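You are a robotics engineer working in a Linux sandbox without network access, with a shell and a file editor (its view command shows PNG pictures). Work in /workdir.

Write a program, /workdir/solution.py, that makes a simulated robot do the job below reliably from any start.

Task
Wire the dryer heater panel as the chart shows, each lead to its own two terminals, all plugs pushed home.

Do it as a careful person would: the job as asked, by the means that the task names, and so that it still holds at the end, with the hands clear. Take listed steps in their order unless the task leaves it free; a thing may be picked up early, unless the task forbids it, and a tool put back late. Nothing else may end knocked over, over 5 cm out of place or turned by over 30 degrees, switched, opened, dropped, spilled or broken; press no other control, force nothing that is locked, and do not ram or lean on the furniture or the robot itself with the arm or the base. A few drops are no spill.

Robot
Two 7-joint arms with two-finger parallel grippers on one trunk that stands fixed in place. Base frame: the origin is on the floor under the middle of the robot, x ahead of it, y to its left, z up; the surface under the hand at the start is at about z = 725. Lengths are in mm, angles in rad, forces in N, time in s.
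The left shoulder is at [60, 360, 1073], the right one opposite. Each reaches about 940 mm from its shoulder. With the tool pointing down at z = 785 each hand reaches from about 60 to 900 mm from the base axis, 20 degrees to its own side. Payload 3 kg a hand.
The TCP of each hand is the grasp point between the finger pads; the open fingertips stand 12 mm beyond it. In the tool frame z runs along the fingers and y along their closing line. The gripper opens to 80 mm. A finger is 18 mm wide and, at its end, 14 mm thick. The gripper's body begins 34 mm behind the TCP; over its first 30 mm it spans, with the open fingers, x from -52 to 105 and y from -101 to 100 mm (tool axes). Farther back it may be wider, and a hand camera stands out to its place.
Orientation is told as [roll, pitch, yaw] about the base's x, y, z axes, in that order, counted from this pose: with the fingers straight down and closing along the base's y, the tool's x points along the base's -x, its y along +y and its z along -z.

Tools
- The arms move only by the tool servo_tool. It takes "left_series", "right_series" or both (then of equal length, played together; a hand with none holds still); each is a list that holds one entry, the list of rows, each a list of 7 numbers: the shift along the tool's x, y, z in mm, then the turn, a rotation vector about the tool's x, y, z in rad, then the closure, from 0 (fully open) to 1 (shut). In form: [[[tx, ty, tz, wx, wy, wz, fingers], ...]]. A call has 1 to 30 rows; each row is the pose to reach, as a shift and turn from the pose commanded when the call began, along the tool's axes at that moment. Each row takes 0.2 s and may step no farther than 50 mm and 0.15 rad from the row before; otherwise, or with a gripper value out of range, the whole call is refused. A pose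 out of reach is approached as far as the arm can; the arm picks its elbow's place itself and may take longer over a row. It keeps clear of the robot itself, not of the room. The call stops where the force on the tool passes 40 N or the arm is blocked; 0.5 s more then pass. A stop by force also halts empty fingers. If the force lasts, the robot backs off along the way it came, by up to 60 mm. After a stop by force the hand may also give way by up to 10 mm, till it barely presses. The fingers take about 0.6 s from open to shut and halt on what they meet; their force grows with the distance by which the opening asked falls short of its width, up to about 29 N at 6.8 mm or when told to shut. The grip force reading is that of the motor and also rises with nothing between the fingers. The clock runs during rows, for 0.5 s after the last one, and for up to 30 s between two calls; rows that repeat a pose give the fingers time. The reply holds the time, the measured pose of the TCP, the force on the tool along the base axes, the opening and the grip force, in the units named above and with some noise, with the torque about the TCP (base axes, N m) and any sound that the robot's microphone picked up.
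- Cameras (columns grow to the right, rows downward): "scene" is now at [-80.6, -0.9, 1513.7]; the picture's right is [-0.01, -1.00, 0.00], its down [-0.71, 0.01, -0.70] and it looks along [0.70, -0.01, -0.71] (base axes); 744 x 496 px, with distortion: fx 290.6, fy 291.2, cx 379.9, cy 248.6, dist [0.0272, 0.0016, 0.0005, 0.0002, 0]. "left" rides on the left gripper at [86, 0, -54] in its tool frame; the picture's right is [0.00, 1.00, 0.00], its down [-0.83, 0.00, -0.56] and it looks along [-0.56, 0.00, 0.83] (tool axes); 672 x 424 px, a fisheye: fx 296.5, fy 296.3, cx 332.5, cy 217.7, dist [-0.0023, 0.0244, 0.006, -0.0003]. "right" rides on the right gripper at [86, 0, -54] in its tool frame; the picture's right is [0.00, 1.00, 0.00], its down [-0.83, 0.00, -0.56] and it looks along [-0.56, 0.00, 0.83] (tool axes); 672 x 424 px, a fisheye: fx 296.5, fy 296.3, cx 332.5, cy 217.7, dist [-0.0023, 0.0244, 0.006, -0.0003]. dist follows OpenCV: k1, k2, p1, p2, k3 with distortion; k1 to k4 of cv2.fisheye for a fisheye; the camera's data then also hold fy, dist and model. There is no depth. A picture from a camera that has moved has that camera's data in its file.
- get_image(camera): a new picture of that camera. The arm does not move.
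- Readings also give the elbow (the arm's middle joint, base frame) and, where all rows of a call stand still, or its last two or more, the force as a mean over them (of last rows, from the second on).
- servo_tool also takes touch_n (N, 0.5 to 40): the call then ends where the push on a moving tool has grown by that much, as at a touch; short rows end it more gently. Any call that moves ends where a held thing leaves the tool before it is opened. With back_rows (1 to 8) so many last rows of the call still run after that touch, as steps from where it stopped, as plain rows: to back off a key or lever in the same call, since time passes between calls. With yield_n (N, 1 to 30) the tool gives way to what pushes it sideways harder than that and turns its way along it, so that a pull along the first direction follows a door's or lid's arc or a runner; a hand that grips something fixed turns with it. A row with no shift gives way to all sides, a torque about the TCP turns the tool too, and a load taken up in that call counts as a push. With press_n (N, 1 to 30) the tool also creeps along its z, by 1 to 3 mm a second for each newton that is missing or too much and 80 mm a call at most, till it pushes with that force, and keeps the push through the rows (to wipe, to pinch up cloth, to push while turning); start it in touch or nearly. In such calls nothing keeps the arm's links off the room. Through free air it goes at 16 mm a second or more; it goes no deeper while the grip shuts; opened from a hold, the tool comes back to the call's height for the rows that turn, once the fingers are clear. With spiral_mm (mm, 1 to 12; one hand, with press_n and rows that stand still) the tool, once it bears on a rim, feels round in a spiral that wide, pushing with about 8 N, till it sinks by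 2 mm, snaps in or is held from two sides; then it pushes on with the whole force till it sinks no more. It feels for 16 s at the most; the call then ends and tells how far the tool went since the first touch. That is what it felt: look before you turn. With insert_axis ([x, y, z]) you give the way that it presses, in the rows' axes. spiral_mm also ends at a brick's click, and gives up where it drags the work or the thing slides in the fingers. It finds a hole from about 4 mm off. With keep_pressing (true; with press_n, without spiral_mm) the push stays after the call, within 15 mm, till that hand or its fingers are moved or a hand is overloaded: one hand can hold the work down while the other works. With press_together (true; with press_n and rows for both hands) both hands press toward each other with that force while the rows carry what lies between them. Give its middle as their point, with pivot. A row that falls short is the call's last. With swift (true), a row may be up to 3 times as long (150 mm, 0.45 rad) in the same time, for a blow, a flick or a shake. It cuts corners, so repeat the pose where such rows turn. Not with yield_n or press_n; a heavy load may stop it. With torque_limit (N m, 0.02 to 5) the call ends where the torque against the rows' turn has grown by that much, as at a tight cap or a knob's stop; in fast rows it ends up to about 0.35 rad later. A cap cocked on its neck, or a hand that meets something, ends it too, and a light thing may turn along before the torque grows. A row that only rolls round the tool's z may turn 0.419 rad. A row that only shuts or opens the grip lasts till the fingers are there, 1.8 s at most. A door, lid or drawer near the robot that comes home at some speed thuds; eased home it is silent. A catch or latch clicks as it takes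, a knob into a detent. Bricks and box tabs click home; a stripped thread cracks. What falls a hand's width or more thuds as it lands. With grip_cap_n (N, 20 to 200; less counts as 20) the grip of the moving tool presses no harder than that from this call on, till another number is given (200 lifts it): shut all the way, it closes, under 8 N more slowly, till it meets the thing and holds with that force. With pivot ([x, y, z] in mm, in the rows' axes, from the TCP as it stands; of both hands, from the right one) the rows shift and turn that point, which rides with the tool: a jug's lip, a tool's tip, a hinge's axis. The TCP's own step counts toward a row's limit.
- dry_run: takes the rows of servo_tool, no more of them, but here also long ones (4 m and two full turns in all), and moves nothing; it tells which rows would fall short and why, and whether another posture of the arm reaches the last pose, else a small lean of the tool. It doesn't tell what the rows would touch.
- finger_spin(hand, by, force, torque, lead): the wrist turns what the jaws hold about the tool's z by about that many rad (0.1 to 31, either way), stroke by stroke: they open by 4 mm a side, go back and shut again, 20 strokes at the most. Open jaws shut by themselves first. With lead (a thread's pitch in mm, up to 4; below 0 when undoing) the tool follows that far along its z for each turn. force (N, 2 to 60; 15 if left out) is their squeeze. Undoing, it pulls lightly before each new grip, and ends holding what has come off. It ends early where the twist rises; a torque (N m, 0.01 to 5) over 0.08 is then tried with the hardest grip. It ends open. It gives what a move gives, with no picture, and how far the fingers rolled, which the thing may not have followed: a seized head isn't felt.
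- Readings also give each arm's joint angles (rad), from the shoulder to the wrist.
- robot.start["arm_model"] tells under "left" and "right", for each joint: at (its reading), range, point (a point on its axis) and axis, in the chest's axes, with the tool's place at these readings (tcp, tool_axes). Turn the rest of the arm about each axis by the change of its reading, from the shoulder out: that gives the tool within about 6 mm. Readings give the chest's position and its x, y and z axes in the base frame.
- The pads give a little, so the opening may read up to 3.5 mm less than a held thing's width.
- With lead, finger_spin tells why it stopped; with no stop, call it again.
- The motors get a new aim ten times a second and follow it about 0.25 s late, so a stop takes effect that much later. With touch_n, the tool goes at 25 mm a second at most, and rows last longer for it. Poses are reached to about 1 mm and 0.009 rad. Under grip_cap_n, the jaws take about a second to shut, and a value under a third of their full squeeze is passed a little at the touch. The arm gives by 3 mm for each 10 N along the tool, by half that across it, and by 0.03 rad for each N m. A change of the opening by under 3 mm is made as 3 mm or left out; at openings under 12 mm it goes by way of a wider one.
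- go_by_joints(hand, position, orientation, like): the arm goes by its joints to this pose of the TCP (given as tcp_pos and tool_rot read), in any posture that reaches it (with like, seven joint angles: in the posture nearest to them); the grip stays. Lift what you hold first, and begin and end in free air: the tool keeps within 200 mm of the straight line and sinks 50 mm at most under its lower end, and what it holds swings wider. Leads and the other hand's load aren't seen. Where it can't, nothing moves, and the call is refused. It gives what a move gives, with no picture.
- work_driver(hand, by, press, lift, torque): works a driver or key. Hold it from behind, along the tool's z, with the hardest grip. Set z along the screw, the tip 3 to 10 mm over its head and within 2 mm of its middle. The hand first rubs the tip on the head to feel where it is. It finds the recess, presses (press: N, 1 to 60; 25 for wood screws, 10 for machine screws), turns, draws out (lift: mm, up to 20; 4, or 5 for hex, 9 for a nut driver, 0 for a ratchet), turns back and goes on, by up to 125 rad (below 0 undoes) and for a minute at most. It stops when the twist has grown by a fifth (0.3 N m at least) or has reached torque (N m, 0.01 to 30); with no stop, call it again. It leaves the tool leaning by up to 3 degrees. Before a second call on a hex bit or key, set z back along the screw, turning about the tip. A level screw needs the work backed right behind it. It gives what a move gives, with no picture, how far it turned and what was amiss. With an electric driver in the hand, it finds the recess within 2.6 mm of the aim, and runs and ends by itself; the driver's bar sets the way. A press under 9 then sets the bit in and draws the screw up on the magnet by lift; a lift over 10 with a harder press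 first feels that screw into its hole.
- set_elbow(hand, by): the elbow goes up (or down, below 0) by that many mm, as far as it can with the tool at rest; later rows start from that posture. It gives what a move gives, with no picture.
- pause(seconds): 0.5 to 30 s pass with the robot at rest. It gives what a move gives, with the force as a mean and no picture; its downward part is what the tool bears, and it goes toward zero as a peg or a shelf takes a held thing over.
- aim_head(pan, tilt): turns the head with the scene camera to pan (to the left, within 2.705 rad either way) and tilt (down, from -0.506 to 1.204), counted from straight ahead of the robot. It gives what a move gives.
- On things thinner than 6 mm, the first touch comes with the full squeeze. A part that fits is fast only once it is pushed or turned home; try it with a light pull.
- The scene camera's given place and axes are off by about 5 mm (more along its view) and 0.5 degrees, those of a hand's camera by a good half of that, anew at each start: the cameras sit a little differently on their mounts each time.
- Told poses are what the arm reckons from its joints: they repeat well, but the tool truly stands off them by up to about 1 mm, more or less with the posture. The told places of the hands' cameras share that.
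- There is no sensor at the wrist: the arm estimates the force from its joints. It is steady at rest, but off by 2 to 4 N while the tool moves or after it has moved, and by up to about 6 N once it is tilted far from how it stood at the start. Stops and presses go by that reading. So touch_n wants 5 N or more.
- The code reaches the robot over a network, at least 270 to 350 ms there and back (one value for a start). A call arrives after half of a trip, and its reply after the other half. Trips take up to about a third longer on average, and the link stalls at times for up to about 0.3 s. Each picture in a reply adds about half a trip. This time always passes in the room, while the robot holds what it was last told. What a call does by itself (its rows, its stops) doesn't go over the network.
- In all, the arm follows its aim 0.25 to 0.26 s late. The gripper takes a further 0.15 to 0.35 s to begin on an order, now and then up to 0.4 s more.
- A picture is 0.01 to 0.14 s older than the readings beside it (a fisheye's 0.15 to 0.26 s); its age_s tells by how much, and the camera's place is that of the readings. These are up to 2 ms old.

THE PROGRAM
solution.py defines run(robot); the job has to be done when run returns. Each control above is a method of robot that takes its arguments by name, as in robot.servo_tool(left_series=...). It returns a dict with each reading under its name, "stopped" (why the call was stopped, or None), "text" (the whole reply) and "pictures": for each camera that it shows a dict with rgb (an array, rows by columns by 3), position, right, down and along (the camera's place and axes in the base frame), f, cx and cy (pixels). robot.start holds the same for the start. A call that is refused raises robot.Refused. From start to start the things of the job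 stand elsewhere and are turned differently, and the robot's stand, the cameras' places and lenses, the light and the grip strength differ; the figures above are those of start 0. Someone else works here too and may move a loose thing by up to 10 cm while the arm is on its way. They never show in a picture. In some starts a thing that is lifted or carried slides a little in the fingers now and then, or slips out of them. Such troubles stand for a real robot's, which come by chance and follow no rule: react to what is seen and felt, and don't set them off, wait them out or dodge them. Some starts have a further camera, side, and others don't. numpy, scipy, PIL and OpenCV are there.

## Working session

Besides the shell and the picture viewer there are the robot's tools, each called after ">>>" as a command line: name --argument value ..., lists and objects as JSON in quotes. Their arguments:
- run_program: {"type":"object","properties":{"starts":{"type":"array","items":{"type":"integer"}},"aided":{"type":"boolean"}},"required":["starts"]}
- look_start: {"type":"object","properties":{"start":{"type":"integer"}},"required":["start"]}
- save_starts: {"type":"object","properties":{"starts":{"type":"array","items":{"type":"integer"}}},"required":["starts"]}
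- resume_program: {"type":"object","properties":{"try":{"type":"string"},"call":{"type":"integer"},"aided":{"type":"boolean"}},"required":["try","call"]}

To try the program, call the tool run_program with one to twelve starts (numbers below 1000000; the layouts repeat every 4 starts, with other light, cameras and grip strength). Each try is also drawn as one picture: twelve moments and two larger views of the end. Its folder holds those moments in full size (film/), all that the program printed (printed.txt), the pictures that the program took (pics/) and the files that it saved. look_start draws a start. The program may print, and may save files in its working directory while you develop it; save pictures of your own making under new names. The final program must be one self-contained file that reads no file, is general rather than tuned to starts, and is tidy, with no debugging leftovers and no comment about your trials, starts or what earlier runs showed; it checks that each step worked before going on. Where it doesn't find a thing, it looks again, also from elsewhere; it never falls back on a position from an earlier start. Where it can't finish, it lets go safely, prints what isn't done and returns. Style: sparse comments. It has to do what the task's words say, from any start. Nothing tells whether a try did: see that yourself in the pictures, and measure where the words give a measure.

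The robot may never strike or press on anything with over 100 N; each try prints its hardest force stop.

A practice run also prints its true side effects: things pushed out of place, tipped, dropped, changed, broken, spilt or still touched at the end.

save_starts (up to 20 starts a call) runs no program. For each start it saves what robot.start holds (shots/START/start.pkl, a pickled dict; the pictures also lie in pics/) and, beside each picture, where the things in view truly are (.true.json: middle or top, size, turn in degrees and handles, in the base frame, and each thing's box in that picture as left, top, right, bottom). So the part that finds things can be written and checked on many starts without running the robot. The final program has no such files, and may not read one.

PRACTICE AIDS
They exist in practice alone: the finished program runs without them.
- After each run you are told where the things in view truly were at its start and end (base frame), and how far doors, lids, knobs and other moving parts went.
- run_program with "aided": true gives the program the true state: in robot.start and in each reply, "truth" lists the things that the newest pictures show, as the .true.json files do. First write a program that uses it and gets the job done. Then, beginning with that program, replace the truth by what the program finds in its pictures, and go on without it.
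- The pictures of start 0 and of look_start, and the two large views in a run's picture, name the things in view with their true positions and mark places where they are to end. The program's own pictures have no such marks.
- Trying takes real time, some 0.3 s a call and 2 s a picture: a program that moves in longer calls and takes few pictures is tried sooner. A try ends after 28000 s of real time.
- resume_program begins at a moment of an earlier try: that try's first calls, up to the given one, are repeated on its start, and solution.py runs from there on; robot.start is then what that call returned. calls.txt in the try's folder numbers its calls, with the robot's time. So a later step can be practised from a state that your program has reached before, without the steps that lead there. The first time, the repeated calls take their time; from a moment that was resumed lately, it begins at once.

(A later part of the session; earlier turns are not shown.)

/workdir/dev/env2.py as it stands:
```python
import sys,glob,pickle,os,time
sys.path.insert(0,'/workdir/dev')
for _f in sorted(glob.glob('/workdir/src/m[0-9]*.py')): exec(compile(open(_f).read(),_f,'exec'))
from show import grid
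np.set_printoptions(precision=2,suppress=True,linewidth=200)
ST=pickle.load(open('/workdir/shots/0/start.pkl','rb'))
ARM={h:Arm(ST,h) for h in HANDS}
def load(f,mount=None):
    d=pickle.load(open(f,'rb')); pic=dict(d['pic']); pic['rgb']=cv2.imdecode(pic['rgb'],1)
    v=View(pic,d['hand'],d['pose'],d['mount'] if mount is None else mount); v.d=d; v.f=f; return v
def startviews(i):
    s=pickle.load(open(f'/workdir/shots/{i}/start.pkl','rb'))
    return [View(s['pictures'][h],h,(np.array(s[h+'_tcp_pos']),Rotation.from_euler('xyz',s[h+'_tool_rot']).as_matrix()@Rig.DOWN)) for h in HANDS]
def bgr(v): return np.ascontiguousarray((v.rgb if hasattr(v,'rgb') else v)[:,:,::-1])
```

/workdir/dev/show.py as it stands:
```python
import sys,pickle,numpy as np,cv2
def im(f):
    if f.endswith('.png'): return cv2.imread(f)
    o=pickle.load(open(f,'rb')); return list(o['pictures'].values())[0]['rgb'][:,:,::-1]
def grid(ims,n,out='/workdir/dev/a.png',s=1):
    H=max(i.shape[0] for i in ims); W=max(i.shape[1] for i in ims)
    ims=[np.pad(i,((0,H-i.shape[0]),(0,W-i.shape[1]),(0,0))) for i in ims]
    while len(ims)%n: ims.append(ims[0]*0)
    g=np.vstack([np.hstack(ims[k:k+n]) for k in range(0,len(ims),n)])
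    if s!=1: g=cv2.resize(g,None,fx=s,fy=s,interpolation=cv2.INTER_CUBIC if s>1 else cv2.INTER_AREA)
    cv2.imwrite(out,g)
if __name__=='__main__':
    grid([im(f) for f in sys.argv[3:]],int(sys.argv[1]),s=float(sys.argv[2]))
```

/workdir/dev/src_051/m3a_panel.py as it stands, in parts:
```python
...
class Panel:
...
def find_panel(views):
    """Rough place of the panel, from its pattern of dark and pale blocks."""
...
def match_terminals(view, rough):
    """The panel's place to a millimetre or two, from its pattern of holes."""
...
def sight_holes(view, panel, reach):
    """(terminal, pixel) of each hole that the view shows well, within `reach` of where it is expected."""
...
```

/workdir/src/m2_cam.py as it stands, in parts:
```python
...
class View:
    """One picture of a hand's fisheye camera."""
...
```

>>> run_program --starts '[300,301,302,303,304,305,306,307,308,309,310,311]'

```text
start 300: the program ran to its end; ended at 1660 s after 820 calls; force stops 0; side effects: none; picture: runs/056_start300/film.png
truly, at the start (base frame, mm): red lead middle [766.0, -244.0, 728.0]; red plug middle [640.0, -283.0, 730.0], turned -173.0 degrees; red plug middle [882.0, -177.0, 730.0], turned -150.0 degrees; orange lead middle [742.0, 393.0, 728.0]; orange plug middle [609.0, 413.0, 730.0], turned 178.0 degrees; orange plug middle [875.0, 374.0, 730.0], turned 164.0 degrees; yellow lead middle [787.0, 302.0, 728.0]; yellow plug middle [652.0, 296.0, 730.0], turned -171.0 degrees; yellow plug middle [921.0, 309.0, 730.0], turned 176.0 degrees; blue lead middle [694.0, 272.0, 728.0]; blue plug middle [559.0, 267.0, 730.0], turned -170.0 degrees; blue plug middle [828.0, 278.0, 730.0], turned 177.0 degrees; purple lead middle [790.0, -241.0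, 729.0]; purple plug middle [658.0, -212.0, 730.0], turned 160.0 degrees; purple plug middle [923.0, -261.0, 730.0], turned -174.0 degrees; white lead middle [792.0, -363.0, 728.0]
truly, at the end (base frame, mm): red lead middle [706.0, 87.0, 792.0]; red plug middle [690.0, 161.0, 772.0], turned 57.0 degrees; red plug middle [690.0, 49.0, 772.0], turned 153.0 degrees; orange lead middle [755.0, -29.0, 825.0]; orange plug middle [690.0, 11.0, 772.0], turned 26.0 degrees; orange plug middle [790.0, -101.0, 772.0], turned -72.0 degrees; yellow lead middle [748.0, -107.0, 822.0]; yellow plug middle [690.0, -139.0, 772.0], turned 28.0 degrees; yellow plug middle [790.0, -139.0, 772.0], turned -91.0 degrees; blue lead middle [742.0, -35.0, 822.0]; blue plug middle [690.0, -101.0, 772.0], turned -46.0 degrees; blue plug middle [790.0, 11.0, 772.0], turned -101.0 degrees; purple lead middle [794.0, 99.0, 841.0]; purple plug middle [790.0, 49.0, 772.0], turned 72.0 degrees; purple plug middle [790.0, 161.0, 772.0], turned 73.0 degrees; white lead middle [745.0, 174.0, 830.0]
All leads are plugged in as the chart shows.

start 301: the program ran to its end; ended at 1713 s after 858 calls; force stops 0; side effects: none; picture: runs/056_start301/film.png
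truly, at the start (base frame, mm): red lead middle [771.0, -229.0, 729.0]; red plug middle [646.0, -280.0, 730.0], turned -166.0 degrees; red plug middle [895.0, -177.0, 730.0], turned -156.0 degrees; orange lead middle [770.0, 429.0, 728.0]; orange plug middle [636.0, 444.0, 730.0], turned -180.0 degrees; orange plug middle [904.0, 416.0, 730.0], turned 167.0 degrees; yellow lead middle [689.0, 289.0, 728.0]; yellow plug middle [554.0, 296.0, 730.0], turned -177.0 degrees; yellow plug middle [823.0, 283.0, 730.0], turned 170.0 degrees; blue lead middle [754.0, 327.0, 728.0]; blue plug middle [619.0, 333.0, 730.0], turned -175.0 degrees; blue plug middle [889.0, 323.0, 730.0], turned 172.0 degrees; purple lead middle [765.0, -235.0, 728.0]; purple plug middle [632.0, -218.0, 730.0], turned -171.0 degrees; purple plug middle [898.0, -251.0, 730.0], turned 172.0 degrees; white lead middle [678.0, -359.0, 728.0]
truly, at the end (base frame, mm): red lead middle [702.0, 88.0, 791.0]; red plug middle [690.0, 161.0, 772.0], turned 40.0 degrees; red plug middle [690.0, 49.0, 772.0], turned 153.0 degrees; orange lead middle [757.0, -29.0, 825.0]; orange plug middle [691.0, 11.0, 773.0], turned 16.0 degrees; orange plug middle [790.0, -101.0, 772.0], turned -78.0 degrees; yellow lead middle [742.0, -110.0, 825.0]; yellow plug middle [690.0, -139.0, 772.0], turned 28.0 degrees; yellow plug middle [790.0, -139.0, 772.0], turned -84.0 degrees; blue lead middle [744.0, -38.0, 825.0]; blue plug middle [690.0, -101.0, 772.0], turned -31.0 degrees; blue plug middle [790.0, 11.0, 773.0], turned -127.0 degrees; purple lead middle [792.0, 98.0, 840.0]; purple plug middle [790.0, 49.0, 772.0], turned 82.0 degrees; purple plug middle [790.0, 161.0, 772.0], turned 76.0 degrees; white lead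 middle [744.0, 175.0, 833.0]
All leads are plugged in as the chart shows.

start 302: the program ran to its end; ended at 1678 s after 826 calls; force stops 0; side effects: none; picture: runs/056_start302/film.png
truly, at the start (base frame, mm): red lead middle [756.0, -323.0, 729.0]; red plug middle [631.0, -273.0, 730.0], turned 160.0 degrees; red plug middle [883.0, -367.0, 730.0], turned 164.0 degrees; orange lead middle [797.0, 425.0, 728.0]; orange plug middle [662.0, 429.0, 730.0], turned -175.0 degrees; orange plug middle [932.0, 421.0, 730.0], turned 171.0 degrees; yellow lead middle [703.0, 267.0, 728.0]; yellow plug middle [570.0, 246.0, 730.0], turned -165.0 degrees; yellow plug middle [836.0, 288.0, 730.0], turned -178.0 degrees; blue lead middle [772.0, 308.0, 728.0]; blue plug middle [638.0, 325.0, 730.0], turned -180.0 degrees; blue plug middle [906.0, 292.0, 730.0], turned 167.0 degrees; purple lead middle [679.0, -211.0, 728.0]; purple plug middle [548.0, -180.0, 730.0], turned 173.0 degrees; purple plug middle [811.0, -241.0, 730.0], turned 160.0 degrees; white lead middle [773.0, -304.0, 728.0]
truly, at the end (base frame, mm): red lead middle [697.0, 86.0, 791.0]; red plug middle [690.0, 161.0, 772.0], turned 5.0 degrees; red plug middle [690.0, 49.0, 772.0], turned 150.0 degrees; orange lead middle [744.0, -30.0, 827.0]; orange plug middle [690.0, 11.0, 772.0], turned 0.0 degrees; orange plug middle [790.0, -101.0, 773.0], turned -42.0 degrees; yellow lead middle [744.0, -107.0, 822.0]; yellow plug middle [690.0, -139.0, 772.0], turned 35.0 degrees; yellow plug middle [790.0, -139.0, 772.0], turned -91.0 degrees; blue lead middle [741.0, -40.0, 827.0]; blue plug middle [690.0, -101.0, 773.0], turned -47.0 degrees; blue plug middle [790.0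, 11.0, 772.0], turned -103.0 degrees; purple lead middle [791.0, 98.0, 841.0]; purple plug middle [790.0, 49.0, 772.0], turned 99.0 degrees; purple plug middle [790.0, 160.0, 772.0], turned 61.0 degrees; white lead middle [747.0, 175.0, 832.0]
All leads are plugged in as the chart shows.

start 303: the program ran to its end; ended at 1663 s after 821 calls; force stops 0; side effects: none; picture: runs/056_start303/film.png
truly, at the start (base frame, mm): red lead middle [679.0, -274.0, 728.0]; red plug middle [545.0, -266.0, 730.0], turned -177.0 degrees; red plug middle [814.0, -281.0, 730.0], turned 172.0 degrees; orange lead middle [766.0, 412.0, 728.0]; orange plug middle [635.0, 443.0, 730.0], turned 173.0 degrees; orange plug middle [898.0, 383.0, 730.0], turned 160.0 degrees; yellow lead middle [751.0, 272.0, 728.0]; yellow plug middle [619.0, 303.0, 730.0], turned 173.0 degrees; yellow plug middle [882.0, 242.0, 730.0], turned 159.0 degrees; blue lead middle [695.0, 376.0, 728.0]; blue plug middle [572.0, 431.0, 730.0], turned 164.0 degrees; blue plug middle [819.0, 323.0, 730.0], turned 151.0 degrees; purple lead middle [736.0, -226.0, 728.0]; purple plug middle [601.0, -219.0, 730.0], turned -176.0 degrees; purple plug middle [870.0, -231.0, 730.0], turned 170.0 degrees; white lead middle [707.0, -358.0, 728.0]
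truly, at the end (base frame, mm): red lead middle [702.0, 87.0, 791.0]; red plug middle [690.0, 161.0, 772.0], turned 35.0 degrees; red plug middle [690.0, 49.0, 772.0], turned 153.0 degrees; orange lead middle [747.0, -29.0, 826.0]; orange plug middle [689.0, 11.0, 773.0], turned 26.0 degrees; orange plug middle [790.0, -101.0, 772.0], turned -70.0 degrees; yellow lead middle [742.0, -110.0, 824.0]; yellow plug middle [689.0, -139.0, 772.0], turned 21.0 degrees; yellow plug middle [790.0, -139.0, 772.0], turned -92.0 degrees; blue lead middle [741.0, -40.0, 826.0]; blue plug middle [690.0, -101.0, 772.0], turned -53.0 degrees; blue plug middle [790.0, 11.0, 772.0], turned -99.0 degrees; purple lead middle [793.0, 98.0, 841.0]; purple plug middle [790.0, 49.0, 772.0], turned 80.0 degrees; purple plug middle [790.0, 161.0, 772.0], turned 77.0 degrees; white lead middle [744.0, 176.0, 834.0]
All leads are plugged in as the chart shows.

start 304: the program ran to its end; ended at 1672 s after 808 calls; force stops 0; side effects: none; picture: runs/056_start304/film.png
truly, at the start (base frame, mm): red lead middle [766.0, -244.0, 728.0]; red plug middle [640.0, -283.0, 730.0], turned -173.0 degrees; red plug middle [882.0, -177.0, 730.0], turned -150.0 degrees; orange lead middle [742.0, 393.0, 728.0]; orange plug middle [609.0, 413.0, 730.0], turned 178.0 degrees; orange plug middle [875.0, 374.0, 730.0], turned 164.0 degrees; yellow lead middle [787.0, 302.0, 728.0]; yellow plug middle [652.0, 296.0, 730.0], turned -171.0 degrees; yellow plug middle [921.0, 309.0, 730.0], turned 176.0 degrees; blue lead middle [694.0, 272.0, 728.0]; blue plug middle [559.0, 267.0, 730.0], turned -170.0 degrees; blue plug middle [828.0, 278.0, 730.0], turned 177.0 degrees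; purple lead middle [790.0, -241.0, 729.0]; purple plug middle [658.0, -212.0, 730.0], turned 160.0 degrees; purple plug middle [923.0, -261.0, 730.0], turned -174.0 degrees; white lead middle [792.0, -363.0, 728.0]
truly, at the end (base frame, mm): red lead middle [705.0, 89.0, 791.0]; red plug middle [690.0, 161.0, 772.0], turned 47.0 degrees; red plug middle [690.0, 49.0, 772.0], turned 163.0 degrees; orange lead middle [751.0, -30.0, 825.0]; orange plug middle [690.0, 11.0, 772.0], turned 35.0 degrees; orange plug middle [790.0, -102.0, 772.0], turned -70.0 degrees; yellow lead middle [745.0, -108.0, 821.0]; yellow plug middle [690.0, -139.0, 772.0], turned 14.0 degrees; yellow plug middle [790.0, -139.0, 772.0], turned -89.0 degrees; blue lead middle [742.0, -41.0, 826.0]; blue plug middle [690.0, -101.0, 772.0], turned -48.0 degrees; blue plug middle [790.0, 11.0, 772.0], turned -95.0 degrees; purple lead middle [793.0, 98.0, 841.0]; purple plug middle [790.0, 49.0, 772.0], turned 78.0 degrees; purple plug middle [790.0, 161.0, 772.0], turned 75.0 degrees; white lead middle [747.0, 175.0, 829.0]
All leads are plugged in as the chart shows.

start 305: the program ran to its end; ended at 1654 s after 842 calls; force stops 0; side effects: none; picture: runs/056_start305/film.png
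truly, at the start (base frame, mm): red lead middle [771.0, -229.0, 729.0]; red plug middle [646.0, -280.0, 730.0], turned -166.0 degrees; red plug middle [895.0, -177.0, 730.0], turned -156.0 degrees; orange lead middle [770.0, 430.0, 728.0]; orange plug middle [636.0, 444.0, 730.0], turned -180.0 degrees; orange plug middle [904.0, 416.0, 730.0], turned 167.0 degrees; yellow lead middle [689.0, 289.0, 728.0]; yellow plug middle [554.0, 296.0, 730.0], turned -177.0 degrees; yellow plug middle [823.0, 283.0, 730.0], turned 170.0 degrees; blue lead middle [754.0, 328.0, 728.0]; blue plug middle [619.0, 333.0, 730.0], turned -175.0 degrees; blue plug middle [888.0, 324.0, 730.0], turned 172.0 degrees; purple lead middle [765.0, -235.0, 728.0]; purple plug middle [632.0, -218.0, 730.0], turned -171.0 degrees; purple plug middle [898.0, -251.0, 730.0], turned 172.0 degrees; white lead middle [678.0, -359.0, 728.0]
truly, at the end (base frame, mm): red lead middle [707.0, 87.0, 796.0]; red plug middle [690.0, 161.0, 772.0], turned 60.0 degrees; red plug middle [691.0, 49.0, 773.0], turned 151.0 degrees; orange lead middle [754.0, -30.0, 826.0]; orange plug middle [690.0, 11.0, 772.0], turned 0.0 degrees; orange plug middle [790.0, -101.0, 772.0], turned -58.0 degrees; yellow lead middle [749.0, -106.0, 822.0]; yellow plug middle [691.0, -139.0, 773.0], turned 2.0 degrees; yellow plug middle [790.0, -139.0, 772.0], turned -83.0 degrees; blue lead middle [741.0, -38.0, 827.0]; blue plug middle [690.0, -101.0, 772.0], turned -31.0 degrees; blue plug middle [790.0, 11.0, 772.0], turned -101.0 degrees; purple lead middle [790.0, 97.0, 841.0]; purple plug middle [790.0, 49.0, 772.0], turned 75.0 degrees; purple plug middle [790.0, 160.0, 773.0], turned 63.0 degrees; white lead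 middle [748.0, 176.0, 832.0]
All leads are plugged in as the chart shows.

start 306: the program ran to its end; ended at 1651 s after 802 calls; force stops 0; side effects: none; picture: runs/056_start306/film.png
truly, at the start (base frame, mm): red lead middle [756.0, -323.0, 729.0]; red plug middle [631.0, -273.0, 730.0], turned 160.0 degrees; red plug middle [883.0, -367.0, 730.0], turned 164.0 degrees; orange lead middle [797.0, 425.0, 728.0]; orange plug middle [662.0, 429.0, 730.0], turned -175.0 degrees; orange plug middle [932.0, 421.0, 730.0], turned 171.0 degrees; yellow lead middle [703.0, 267.0, 728.0]; yellow plug middle [570.0, 246.0, 730.0], turned -165.0 degrees; yellow plug middle [836.0, 288.0, 730.0], turned -178.0 degrees; blue lead middle [772.0, 308.0, 728.0]; blue plug middle [638.0, 325.0, 730.0], turned -180.0 degrees; blue plug middle [906.0, 292.0, 730.0], turned 167.0 degrees; purple lead middle [679.0, -211.0, 728.0]; purple plug middle [548.0, -180.0, 730.0], turned 173.0 degrees; purple plug middle [811.0, -241.0, 730.0], turned 160.0 degrees; white lead middle [773.0, -304.0, 728.0]
truly, at the end (base frame, mm): red lead middle [709.0, 87.0, 795.0]; red plug middle [690.0, 161.0, 772.0], turned 57.0 degrees; red plug middle [691.0, 49.0, 773.0], turned 154.0 degrees; orange lead middle [755.0, -29.0, 825.0]; orange plug middle [690.0, 11.0, 772.0], turned 32.0 degrees; orange plug middle [790.0, -101.0, 772.0], turned -76.0 degrees; yellow lead middle [744.0, -108.0, 822.0]; yellow plug middle [690.0, -139.0, 772.0], turned 20.0 degrees; yellow plug middle [790.0, -139.0, 772.0], turned -86.0 degrees; blue lead middle [743.0, -40.0, 826.0]; blue plug middle [690.0, -101.0, 772.0], turned -44.0 degrees; blue plug middle [790.0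, 11.0, 772.0], turned -99.0 degrees; purple lead middle [790.0, 97.0, 841.0]; purple plug middle [790.0, 48.0, 773.0], turned 82.0 degrees; purple plug middle [790.0, 161.0, 772.0], turned 64.0 degrees; white lead middle [746.0, 175.0, 830.0]
All leads are plugged in as the chart shows.

start 307: the program ran to its end; ended at 1691 s after 835 calls; force stops 0; side effects: none; picture: runs/056_start307/film.png
truly, at the start (base frame, mm): red lead middle [679.0, -275.0, 728.0]; red plug middle [545.0, -266.0, 730.0], turned -177.0 degrees; red plug middle [814.0, -281.0, 730.0], turned 172.0 degrees; orange lead middle [766.0, 412.0, 728.0]; orange plug middle [635.0, 443.0, 730.0], turned 173.0 degrees; orange plug middle [898.0, 383.0, 730.0], turned 160.0 degrees; yellow lead middle [751.0, 272.0, 728.0]; yellow plug middle [620.0, 303.0, 730.0], turned 173.0 degrees; yellow plug middle [882.0, 241.0, 730.0], turned 159.0 degrees; blue lead middle [695.0, 376.0, 728.0]; blue plug middle [572.0, 431.0, 730.0], turned 164.0 degrees; blue plug middle [819.0, 323.0, 730.0], turned 151.0 degrees; purple lead middle [735.0, -226.0, 728.0]; purple plug middle [601.0, -219.0, 730.0], turned -176.0 degrees; purple plug middle [870.0, -232.0, 730.0], turned 170.0 degrees; white lead middle [707.0, -358.0, 728.0]
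truly, at the end (base frame, mm): red lead middle [708.0, 90.0, 790.0]; red plug middle [690.0, 161.0, 772.0], turned 58.0 degrees; red plug middle [691.0, 49.0, 773.0], turned 163.0 degrees; orange lead middle [756.0, -29.0, 827.0]; orange plug middle [690.0, 11.0, 772.0], turned -3.0 degrees; orange plug middle [790.0, -101.0, 772.0], turned -68.0 degrees; yellow lead middle [748.0, -106.0, 816.0]; yellow plug middle [690.0, -139.0, 772.0], turned 23.0 degrees; yellow plug middle [790.0, -139.0, 772.0], turned -90.0 degrees; blue lead middle [741.0, -44.0, 829.0]; blue plug middle [690.0, -102.0, 773.0], turned -47.0 degrees; blue plug middle [790.0, 11.0, 773.0], turned -99.0 degrees; purple lead middle [795.0, 97.0, 840.0]; purple plug middle [790.0, 49.0, 772.0], turned 75.0 degrees; purple plug middle [790.0, 161.0, 772.0], turned 75.0 degrees; white lead middle [747.0, 175.0, 828.0]
All leads are plugged in as the chart shows.

start 308: the program ran to its end; ended at 1726 s after 857 calls; force stops 0; side effects: none; picture: runs/056_start308/film.png
truly, at the start (base frame, mm): red lead middle [766.0, -244.0, 728.0]; red plug middle [640.0, -283.0, 730.0], turned -173.0 degrees; red plug middle [882.0, -177.0, 730.0], turned -150.0 degrees; orange lead middle [742.0, 393.0, 728.0]; orange plug middle [609.0, 413.0, 730.0], turned 178.0 degrees; orange plug middle [875.0, 374.0, 730.0], turned 164.0 degrees; yellow lead middle [787.0, 302.0, 728.0]; yellow plug middle [652.0, 296.0, 730.0], turned -171.0 degrees; yellow plug middle [921.0, 309.0, 730.0], turned 176.0 degrees; blue lead middle [694.0, 272.0, 728.0]; blue plug middle [559.0, 267.0, 730.0], turned -170.0 degrees; blue plug middle [828.0, 278.0, 730.0], turned 177.0 degrees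; purple lead middle [790.0, -241.0, 729.0]; purple plug middle [658.0, -212.0, 730.0], turned 160.0 degrees; purple plug middle [923.0, -261.0, 730.0], turned -174.0 degrees; white lead middle [792.0, -363.0, 728.0]
truly, at the end (base frame, mm): red lead middle [699.0, 85.0, 793.0]; red plug middle [690.0, 161.0, 772.0], turned 17.0 degrees; red plug middle [690.0, 49.0, 772.0], turned 150.0 degrees; orange lead middle [748.0, -31.0, 827.0]; orange plug middle [689.0, 10.0, 773.0], turned 35.0 degrees; orange plug middle [790.0, -102.0, 772.0], turned -67.0 degrees; yellow lead middle [742.0, -110.0, 823.0]; yellow plug middle [690.0, -139.0, 772.0], turned 30.0 degrees; yellow plug middle [790.0, -140.0, 773.0], turned -81.0 degrees; blue lead middle [740.0, -42.0, 829.0]; blue plug middle [690.0, -101.0, 772.0], turned -41.0 degrees; blue plug middle [790.0, 11.0, 772.0], turned -99.0 degrees; purple lead middle [787.0, 99.0, 841.0]; purple plug middle [790.0, 49.0, 772.0], turned 98.0 degrees; purple plug middle [790.0, 161.0, 772.0], turned 60.0 degrees; white lead middle [747.0, 179.0, 834.0]
All leads are plugged in as the chart shows.

start 309: the program ran to its end; ended at 1897 s after 974 calls; force stops 0; side effects: none; picture: runs/056_start309/film.png
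truly, at the start (base frame, mm): red lead middle [771.0, -229.0, 729.0]; red plug middle [646.0, -280.0, 730.0], turned -166.0 degrees; red plug middle [895.0, -177.0, 730.0], turned -156.0 degrees; orange lead middle [770.0, 430.0, 728.0]; orange plug middle [636.0, 444.0, 730.0], turned -180.0 degrees; orange plug middle [904.0, 416.0, 730.0], turned 167.0 degrees; yellow lead middle [689.0, 289.0, 728.0]; yellow plug middle [554.0, 296.0, 730.0], turned -177.0 degrees; yellow plug middle [823.0, 283.0, 730.0], turned 170.0 degrees; blue lead middle [754.0, 328.0, 728.0]; blue plug middle [619.0, 333.0, 730.0], turned -175.0 degrees; blue plug middle [888.0, 324.0, 730.0], turned 172.0 degrees; purple lead middle [765.0, -235.0, 728.0]; purple plug middle [632.0, -218.0, 730.0], turned -171.0 degrees; purple plug middle [898.0, -251.0, 730.0], turned 172.0 degrees; white lead middle [678.0, -359.0, 728.0]
truly, at the end (base frame, mm): red lead middle [703.0, 87.0, 791.0]; red plug middle [690.0, 161.0, 772.0], turned 39.0 degrees; red plug middle [690.0, 49.0, 772.0], turned 154.0 degrees; orange lead middle [750.0, -28.0, 825.0]; orange plug middle [690.0, 11.0, 772.0], turned 21.0 degrees; orange plug middle [790.0, -101.0, 772.0], turned -67.0 degrees; yellow lead middle [742.0, -111.0, 822.0]; yellow plug middle [689.0, -139.0, 772.0], turned 20.0 degrees; yellow plug middle [790.0, -140.0, 773.0], turned -86.0 degrees; blue lead middle [741.0, -43.0, 827.0]; blue plug middle [690.0, -101.0, 773.0], turned -43.0 degrees; blue plug middle [790.0, 11.0, 772.0], turned -102.0 degrees; purple lead middle [790.0, 98.0, 841.0]; purple plug middle [790.0, 49.0, 772.0], turned 74.0 degrees; purple plug middle [790.0, 161.0, 772.0], turned 63.0 degrees; white lead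 middle [746.0, 176.0, 830.0]
All leads are plugged in as the chart shows.

start 310: the program ran to its end; ended at 1618 s after 814 calls; force stops 0; side effects: none; picture: runs/056_start310/film.png
truly, at the start (base frame, mm): red lead middle [756.0, -323.0, 729.0]; red plug middle [631.0, -273.0, 730.0], turned 160.0 degrees; red plug middle [883.0, -367.0, 730.0], turned 164.0 degrees; orange lead middle [797.0, 425.0, 728.0]; orange plug middle [662.0, 429.0, 730.0], turned -175.0 degrees; orange plug middle [932.0, 421.0, 730.0], turned 171.0 degrees; yellow lead middle [703.0, 267.0, 728.0]; yellow plug middle [570.0, 246.0, 730.0], turned -165.0 degrees; yellow plug middle [836.0, 288.0, 730.0], turned -178.0 degrees; blue lead middle [772.0, 308.0, 728.0]; blue plug middle [638.0, 325.0, 730.0], turned -180.0 degrees; blue plug middle [906.0, 292.0, 730.0], turned 167.0 degrees; purple lead middle [679.0, -211.0, 728.0]; purple plug middle [548.0, -180.0, 730.0], turned 173.0 degrees; purple plug middle [811.0, -241.0, 730.0], turned 160.0 degrees; white lead middle [773.0, -304.0, 728.0]
truly, at the end (base frame, mm): red lead middle [705.0, 87.0, 794.0]; red plug middle [690.0, 161.0, 772.0], turned 39.0 degrees; red plug middle [691.0, 49.0, 773.0], turned 152.0 degrees; orange lead middle [755.0, -28.0, 825.0]; orange plug middle [690.0, 11.0, 772.0], turned 23.0 degrees; orange plug middle [790.0, -101.0, 772.0], turned -70.0 degrees; yellow lead middle [745.0, -110.0, 831.0]; yellow plug middle [690.0, -139.0, 772.0], turned 16.0 degrees; yellow plug middle [790.0, -139.0, 773.0], turned -62.0 degrees; blue lead middle [741.0, -47.0, 827.0]; blue plug middle [690.0, -101.0, 772.0], turned -68.0 degrees; blue plug middle [790.0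, 11.0, 773.0], turned -93.0 degrees; purple lead middle [789.0, 99.0, 842.0]; purple plug middle [790.0, 49.0, 772.0], turned 97.0 degrees; purple plug middle [790.0, 160.0, 772.0], turned 62.0 degrees; white lead middle [748.0, 174.0, 831.0]
All leads are plugged in as the chart shows.

start 311: the program ran to its end; ended at 152 s after 72 calls; force stops 0; side effects: none; picture: runs/056_start311/film.png
truly, at the start (base frame, mm): red lead middle [679.0, -275.0, 728.0]; red plug middle [545.0, -266.0, 730.0], turned -177.0 degrees; red plug middle [814.0, -281.0, 730.0], turned 172.0 degrees; orange lead middle [766.0, 412.0, 728.0]; orange plug middle [635.0, 443.0, 730.0], turned 173.0 degrees; orange plug middle [898.0, 383.0, 730.0], turned 160.0 degrees; yellow lead middle [751.0, 272.0, 728.0]; yellow plug middle [620.0, 303.0, 730.0], turned 173.0 degrees; yellow plug middle [882.0, 241.0, 730.0], turned 159.0 degrees; blue lead middle [695.0, 376.0, 728.0]; blue plug middle [572.0, 431.0, 730.0], turned 164.0 degrees; blue plug middle [819.0, 323.0, 730.0], turned 151.0 degrees; purple lead middle [735.0, -226.0, 728.0]; purple plug middle [601.0, -219.0, 730.0], turned -176.0 degrees; purple plug middle [870.0, -232.0, 730.0], turned 170.0 degrees; white lead middle [707.0, -358.0, 728.0]
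truly, at the end (base frame, mm): red lead middle [679.0, -275.0, 728.0]; red plug middle [545.0, -266.0, 730.0], turned -177.0 degrees; red plug middle [814.0, -281.0, 730.0], turned 172.0 degrees; orange lead middle [766.0, 412.0, 728.0]; orange plug middle [635.0, 443.0, 730.0], turned 173.0 degrees; orange plug middle [898.0, 383.0, 730.0], turned 160.0 degrees; yellow lead middle [751.0, 272.0, 728.0]; yellow plug middle [620.0, 303.0, 730.0], turned 173.0 degrees; yellow plug middle [882.0, 241.0, 730.0], turned 159.0 degrees; blue lead middle [695.0, 376.0, 728.0]; blue plug middle [572.0, 431.0, 730.0], turned 164.0 degrees; blue plug middle [819.0, 323.0, 730.0], turned 151.0 degrees; purple lead middle [735.0, -226.0, 728.0]; purple plug middle [601.0, -219.0, 730.0], turned -176.0 degrees; purple plug middle [870.0, -232.0, 730.0], turned 170.0 degrees; white lead middle [707.0, -358.0, 728.0]
Setback: too few terminals seen
Setback: too few terminals seen
Setback: too few terminals seen
Not done: no lead is wired.
```

```bash
cd /workdir; ls runs/056_start311/pics | grep png | tr '\n' ' '; cat > dev/pv.py <<'EOF'
exec(open('/workdir/dev/env2.py').read())
import json
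def pv(f):
    f=f[:-4] if f.endswith('.png') else f
    j=json.load(open(f+'.json')); j['rgb']=cv2.imread(f+'.png')[:,:,::-1]
    v=View(j,'left' if 'left' in os.path.basename(f) else 'right',(np.zeros(3),np.eye(3))); v.f=f; return v
def pics(d): return [pv(f) for f in sorted(glob.glob(d+'/pics/*.png'),key=lambda f:int(os.path.basename(f).split('_')[0])) if 'left' in f or 'right' in f]
EOF
cat > /tmp/t.py <<'EOF'
exec(open('/workdir/dev/pv.py').read())
V=pics('runs/056_start311'); V=[v for v in V if not os.path.basename(v.f).startswith('000')]
print([os.path.basename(v.f) for v in V[:10]])
rough=find_panel(V[:2]); print('rough',rough.centre,rough.yaw)
for v in V[:2]:
    p=match_terminals(v,rough); print(v.hand,p and (p.centre,p.yaw))
true=Panel([740,29.8,761.5],0); p=next(filter(None,(match_terminals(v,rough) for v in V[:2])))
for v in V[2:9]: print(v.hand,len(sight_holes(v,p,20)),len(sight_holes(v,true,20)),len(sight_holes(v,true,6)))
cv2.imwrite('dev/a.png',np.vstack([np.hstack([bgr(V[0]),bgr(V[1])]),np.hstack([bgr(V[2]),bgr(V[6])])]))
EOF
python3 /tmp/t.py
```

```text
000_left.png 000_right.png 000_scene.png 005_left.png 009_right.png 013_left.png 015_left.png 018_left.png 020_left.png 024_right.png 027_right.png 029_right.png 036_left.png 040_right.png 044_left.png 046_left.png 049_left.png 051_left.png 055_right.png 058_right.png 060_right.png 067_left.png 071_right.png 075_left.png 077_left.png 080_left.png 082_left.png 086_right.png 088_right.png 091_right.png ['005_left', '009_right', '013_left', '015_left', '018_left', '020_left', '024_right', '027_right', '029_right', '036_left']
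rough [741.95  30.09 761.5 ] 2.0
left (array([742.6 ,  31.51, 761.5 ]), np.float64(-0.5))
right (array([739.35,  24.39, 761.5 ]), np.float64(0.0))
left 7 7 7
left 4 3 3
left 11 11 11
left 8 8 8
right 4 4 4
right 2 2 2
right 4 4 4
```

View /workdir/dev/a.png

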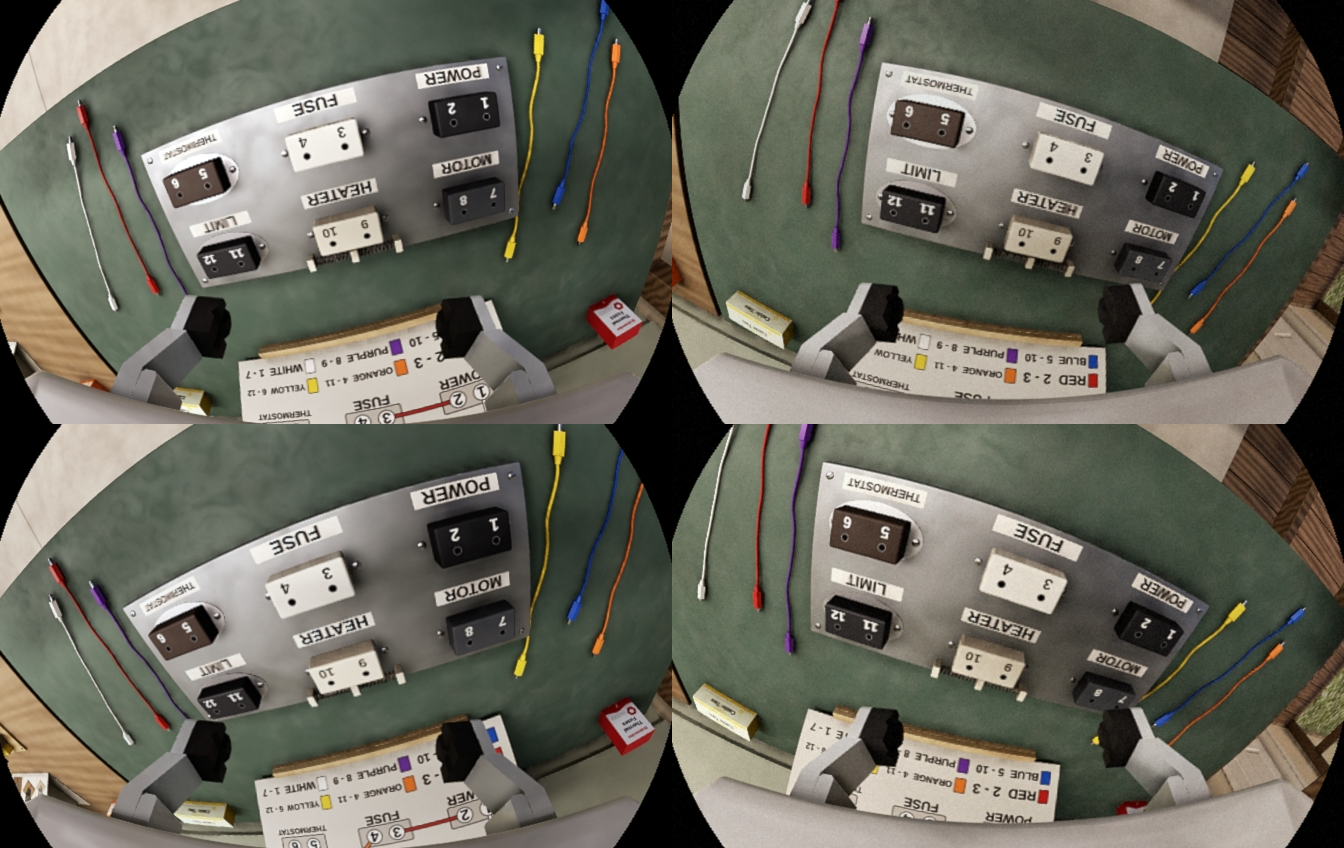

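```bash
cd /workdir; ls; ls src dev; cat build.sh; wc -l solution.py; cat src/m3a_panel.py
```

```text
__pycache__
build.sh
dev
pics
runs
shots
solution.py
src
start0
dev:
a.png
b.png
base.py
cal0.pkl
cal1.pkl
cal13.pkl
cal14.pkl
cal18.pkl
cal2.pkl
cal3.pkl
cal4.pkl
cal5.pkl
cal6.pkl
cal7.pkl
cal9.pkl
cam.py
e1.py
e2.py
e3.py
e4.py
e5.py
e6.py
e7.py
e8.py
env.py
env2.py
final_051.py
final_056.py
geo.py
kin.py
lg.sh
m3c_new.py
m5_old.py
m6_old.py
mont.py
pv.py
show.py
src_039
src_051
st.py
st2.py
start0.py
sub.py
sv.py
t1.py
t10.py
t11.py
t12.py
t13.py
t14.py
t15.py
t16.py
t17.py
t18.py
t19.py
t2.py
t20.py
t21.py
t22.py
t3.py
t4.py
t5.py
t6.py
t7.py
t8.py
t9.py
x1.py
x10.py
x11.py
x12.py
x13.py
x2.py
x3.py
x4.py
x5.py
x6.py
x7.py
x8.py
x9.py

src:
dbg.py
m0_head.py
m1_arm.py
m2_cam.py
m3a_panel.py
m3b_leads.py
m3c_plug.py
m3d_chart.py
m4_rig.py
m5_plan.py
m6_job.py
#!/bin/bash
cd /workdir
if [ $# = 0 ]; then cat src/m[0-9]*.py | grep -v '  # dev$' | sed -e :a -e '/^\n*$/{$d;N;ba' -e '}' > solution.py; else cat src/m[0-9]*.py "$@" > solution.py; fi
python3 -m py_compile solution.py && wc -l solution.py
1427 solution.py
# -------------------------------------------------------------------- panel

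PLATE_Z, BLOCK_Z = 737.0, 761.5
TERMINALS = np.array([[x, y, 0] for x in (-50, 50) for y in (169, 131, 19, -19, -131, -169)], float)
PALE = (2, 3, 8, 9)


def level_grid(origin, yaw, half, pitch):
    """Points of a level patch: rows run along the heading, columns to its left."""
    a, b = (np.arange(-round(h / pitch), round(h / pitch) + 1) * pitch for h in half)
    return origin + a[:, None, None] * heading(yaw) + b[None, :, None] * heading(yaw + 90)


def peak(score):
    """Row and column of the highest score, between pixels."""
    at = np.array(np.unravel_index(np.argmax(score), score.shape))
    fine = at.astype(float)
    for axis, step in enumerate(np.eye(2, dtype=int)):
        if 0 < at[axis] < score.shape[axis] - 1:
            low, mid, high = (score[tuple(at + k * step)] for k in (-1, 0, 1))
            fine[axis] += 0.5 * (high - low) / (2 * mid - low - high + 1e-12)
    return fine


class Panel:
    def __init__(self, centre, yaw):
        self.centre, self.yaw = np.asarray(centre, float), yaw
        self.R = turn(UP * np.radians(yaw))
        self.sockets = self.centre + TERMINALS @ self.R.T

    def distance(self, points, inset=0):
        """Distance from the base plate, seen from above."""
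        local = (np.asarray(points) - self.centre) @ self.R
        return norm(np.maximum(np.abs(local[..., :2] + [10, 0]) - [100, 220] + inset, 0))


def find_panel(views):
    """Rough place of the panel, from its pattern of dark and pale blocks."""
    best, pitch = (0, None), 3.0
    middles = (TERMINALS[::2, :2] + TERMINALS[1::2, :2]) / 2 - [9, 0]
    for yaw in np.arange(-40, 41, 2.0):
        grid = level_grid(np.array([740, 0, BLOCK_Z]), yaw, (280, 480), pitch)
        contrast = []
        for view in views:
            shade = np.log(view.sample(grid).mean(-1).astype(np.float32) + 25)
            step = cv2.blur(shade, (21, 9)) - cv2.blur(shade, (41, 25))
            contrast.append(np.where(view.sees(grid), step, np.nan))
        seen = np.isfinite(contrast).sum(0)
        contrast = np.nansum(contrast, 0) / np.maximum(seen, 1)
        score = sum(np.tanh(ndimage.shift(contrast, -m / pitch, order=1) * (2 if 2 * i in PALE else -1.2))
                    for i, m in enumerate(middles))
        if score.max() > best[0]:
            best = score.max(), Panel(grid[np.unravel_index(score.argmax(), score.shape)], yaw)
    return best[1]


def hole_scores(view, grid, pitch, pale):
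    """How much each point of the grid looks like the middle of a terminal's hole."""
    reach = round(6.5 / pitch)
    r = np.hypot(*np.mgrid[-reach:reach + 1, -reach:reach + 1]) * pitch
    shape = np.clip(r - 2.4, 0, 1) if pale else np.exp(-(r - 3.6) ** 2 / 1.2) - 0.35 * (r < 2.8)
    patch = np.pad(view.sample(grid).mean(-1).astype(np.float32), reach, "edge")
    return cv2.matchTemplate(patch, shape.astype(np.float32), cv2.TM_CCOEFF_NORMED)


def match_terminals(view, rough):
    """The panel's place to a millimetre or two, from its pattern of holes."""
    pitch, best = 0.7, (0, None)
    grid = level_grid(rough.centre, rough.yaw, (130, 230), pitch)
    maps = [ndimage.maximum_filter(hole_scores(view, grid, pitch, pale) * view.sees(grid), 4) for pale in (0, 1)]
    middle, reach = np.array(grid.shape[:2]) // 2, 48
    for yaw in np.arange(-9, 9.1, 0.5):
        spots = np.round(middle + (TERMINALS @ turn(UP * np.radians(yaw)).T)[:, :2] / pitch).astype(int)
        score = sum(maps[i in PALE][r - reach:r + reach + 1, c - reach:c + reach + 1] ** 2
                    for i, (r, c) in enumerate(spots))
        if score.max() > best[0]:
            at = np.round(middle + peak(cv2.blur(score, (3, 3))) - reach).astype(int)
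            best = score.max(), Panel(grid[tuple(at)], rough.yaw + yaw)
    return best[1] if best[0] > 3.2 else None


def sight_holes(view, panel, reach):
    """(terminal, pixel) of each hole that the view shows well, within `reach` of where it is expected."""
    pitch, scores = 0.25, {}
    for i, socket in enumerate(panel.sockets):
        sight = view.p - socket
        if view.sees(socket) and sight[2] > 0.4 * norm(sight) and norm(sight) ** 2 / sight[2] < 520:
            grid = level_grid(socket, 0, (reach + 7,) * 2, pitch)
            scores[i] = hole_scores(view, grid, pitch, i in PALE)[28:-28, 28:-28]
    if not scores:
        return []
    common = peak(sum(cv2.blur(ndimage.maximum_filter(s, 15), (7, 7)) ** 2 for s in scores.values()))
    found, cells = [], np.moveaxis(np.indices((round(2 * reach / pitch) + 1,) * 2), 0, -1)
    for i, score in scores.items():
        score = np.where(norm(cells - common) * pitch < 4.5, score, 0)
        at = peak(score)
        if score.max() > 0.6 and norm(at - common) * pitch < 4:
            found.append((i, view.project(panel.sockets[i] + np.r_[at * pitch - reach, 0])))
    return found


def calibrate(views, panel):
    """Fit the panel's place and the true mounts of both cameras to the holes seen."""
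    prior = np.tile([1 / 3, 1 / 3, 1 / 7, 150, 150, 150], 2)
    x = np.r_[panel.centre, panel.yaw, np.zeros(12 + 3 * len(views))]

    def apply(x):
        mounts = dict(zip(HANDS, x[4:16].reshape(2, 6)))
        for view in views:
            view.remount(mounts[view.hand])
        return Panel(x[:3], x[3]), mounts

    def errors(x):
        sockets, slack = apply(x)[0].sockets, x[16:].reshape(-1, 3)
        misses = [(view.project(sockets[i] + s) - pixel) / 0.4
                  for view, holes, s in zip(views, sightings, slack) for i, pixel in holes]
        return np.r_[np.ravel(misses), x[4:16] * prior, x[16:] / 0.4, (x[2] - BLOCK_Z) / 3]

    for reach in (20, 3):
        sightings = [sight_holes(view, apply(x)[0], reach) for view in views]
        if any(sum(len(s) for v, s in zip(views, sightings) if v.hand == h) < 12 for h in HANDS):
            raise Trouble("too few terminals seen")
        x = optimize.least_squares(errors, x, loss="soft_l1", f_scale=2.0, x_scale="jac").x
    return apply(x)


def panel_shift(views, panel, near):
    """How far the terminals around a point stand from where the views expect them."""
    holes = [(view, panel.sockets[i], pixel) for view in views for i, pixel in sight_holes(view, panel, 6)
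             if norm(panel.sockets[i] - near) < 120]

    def errors(shift):
        misses = [(view.project(socket + shift) - pixel) / (0.5 + norm(socket - near) / 100)
                  for view, socket, pixel in holes]
        return np.r_[np.ravel(misses), shift / 1.2]

    return optimize.least_squares(errors, np.zeros(3), loss="soft_l1", f_scale=2.0).x
```

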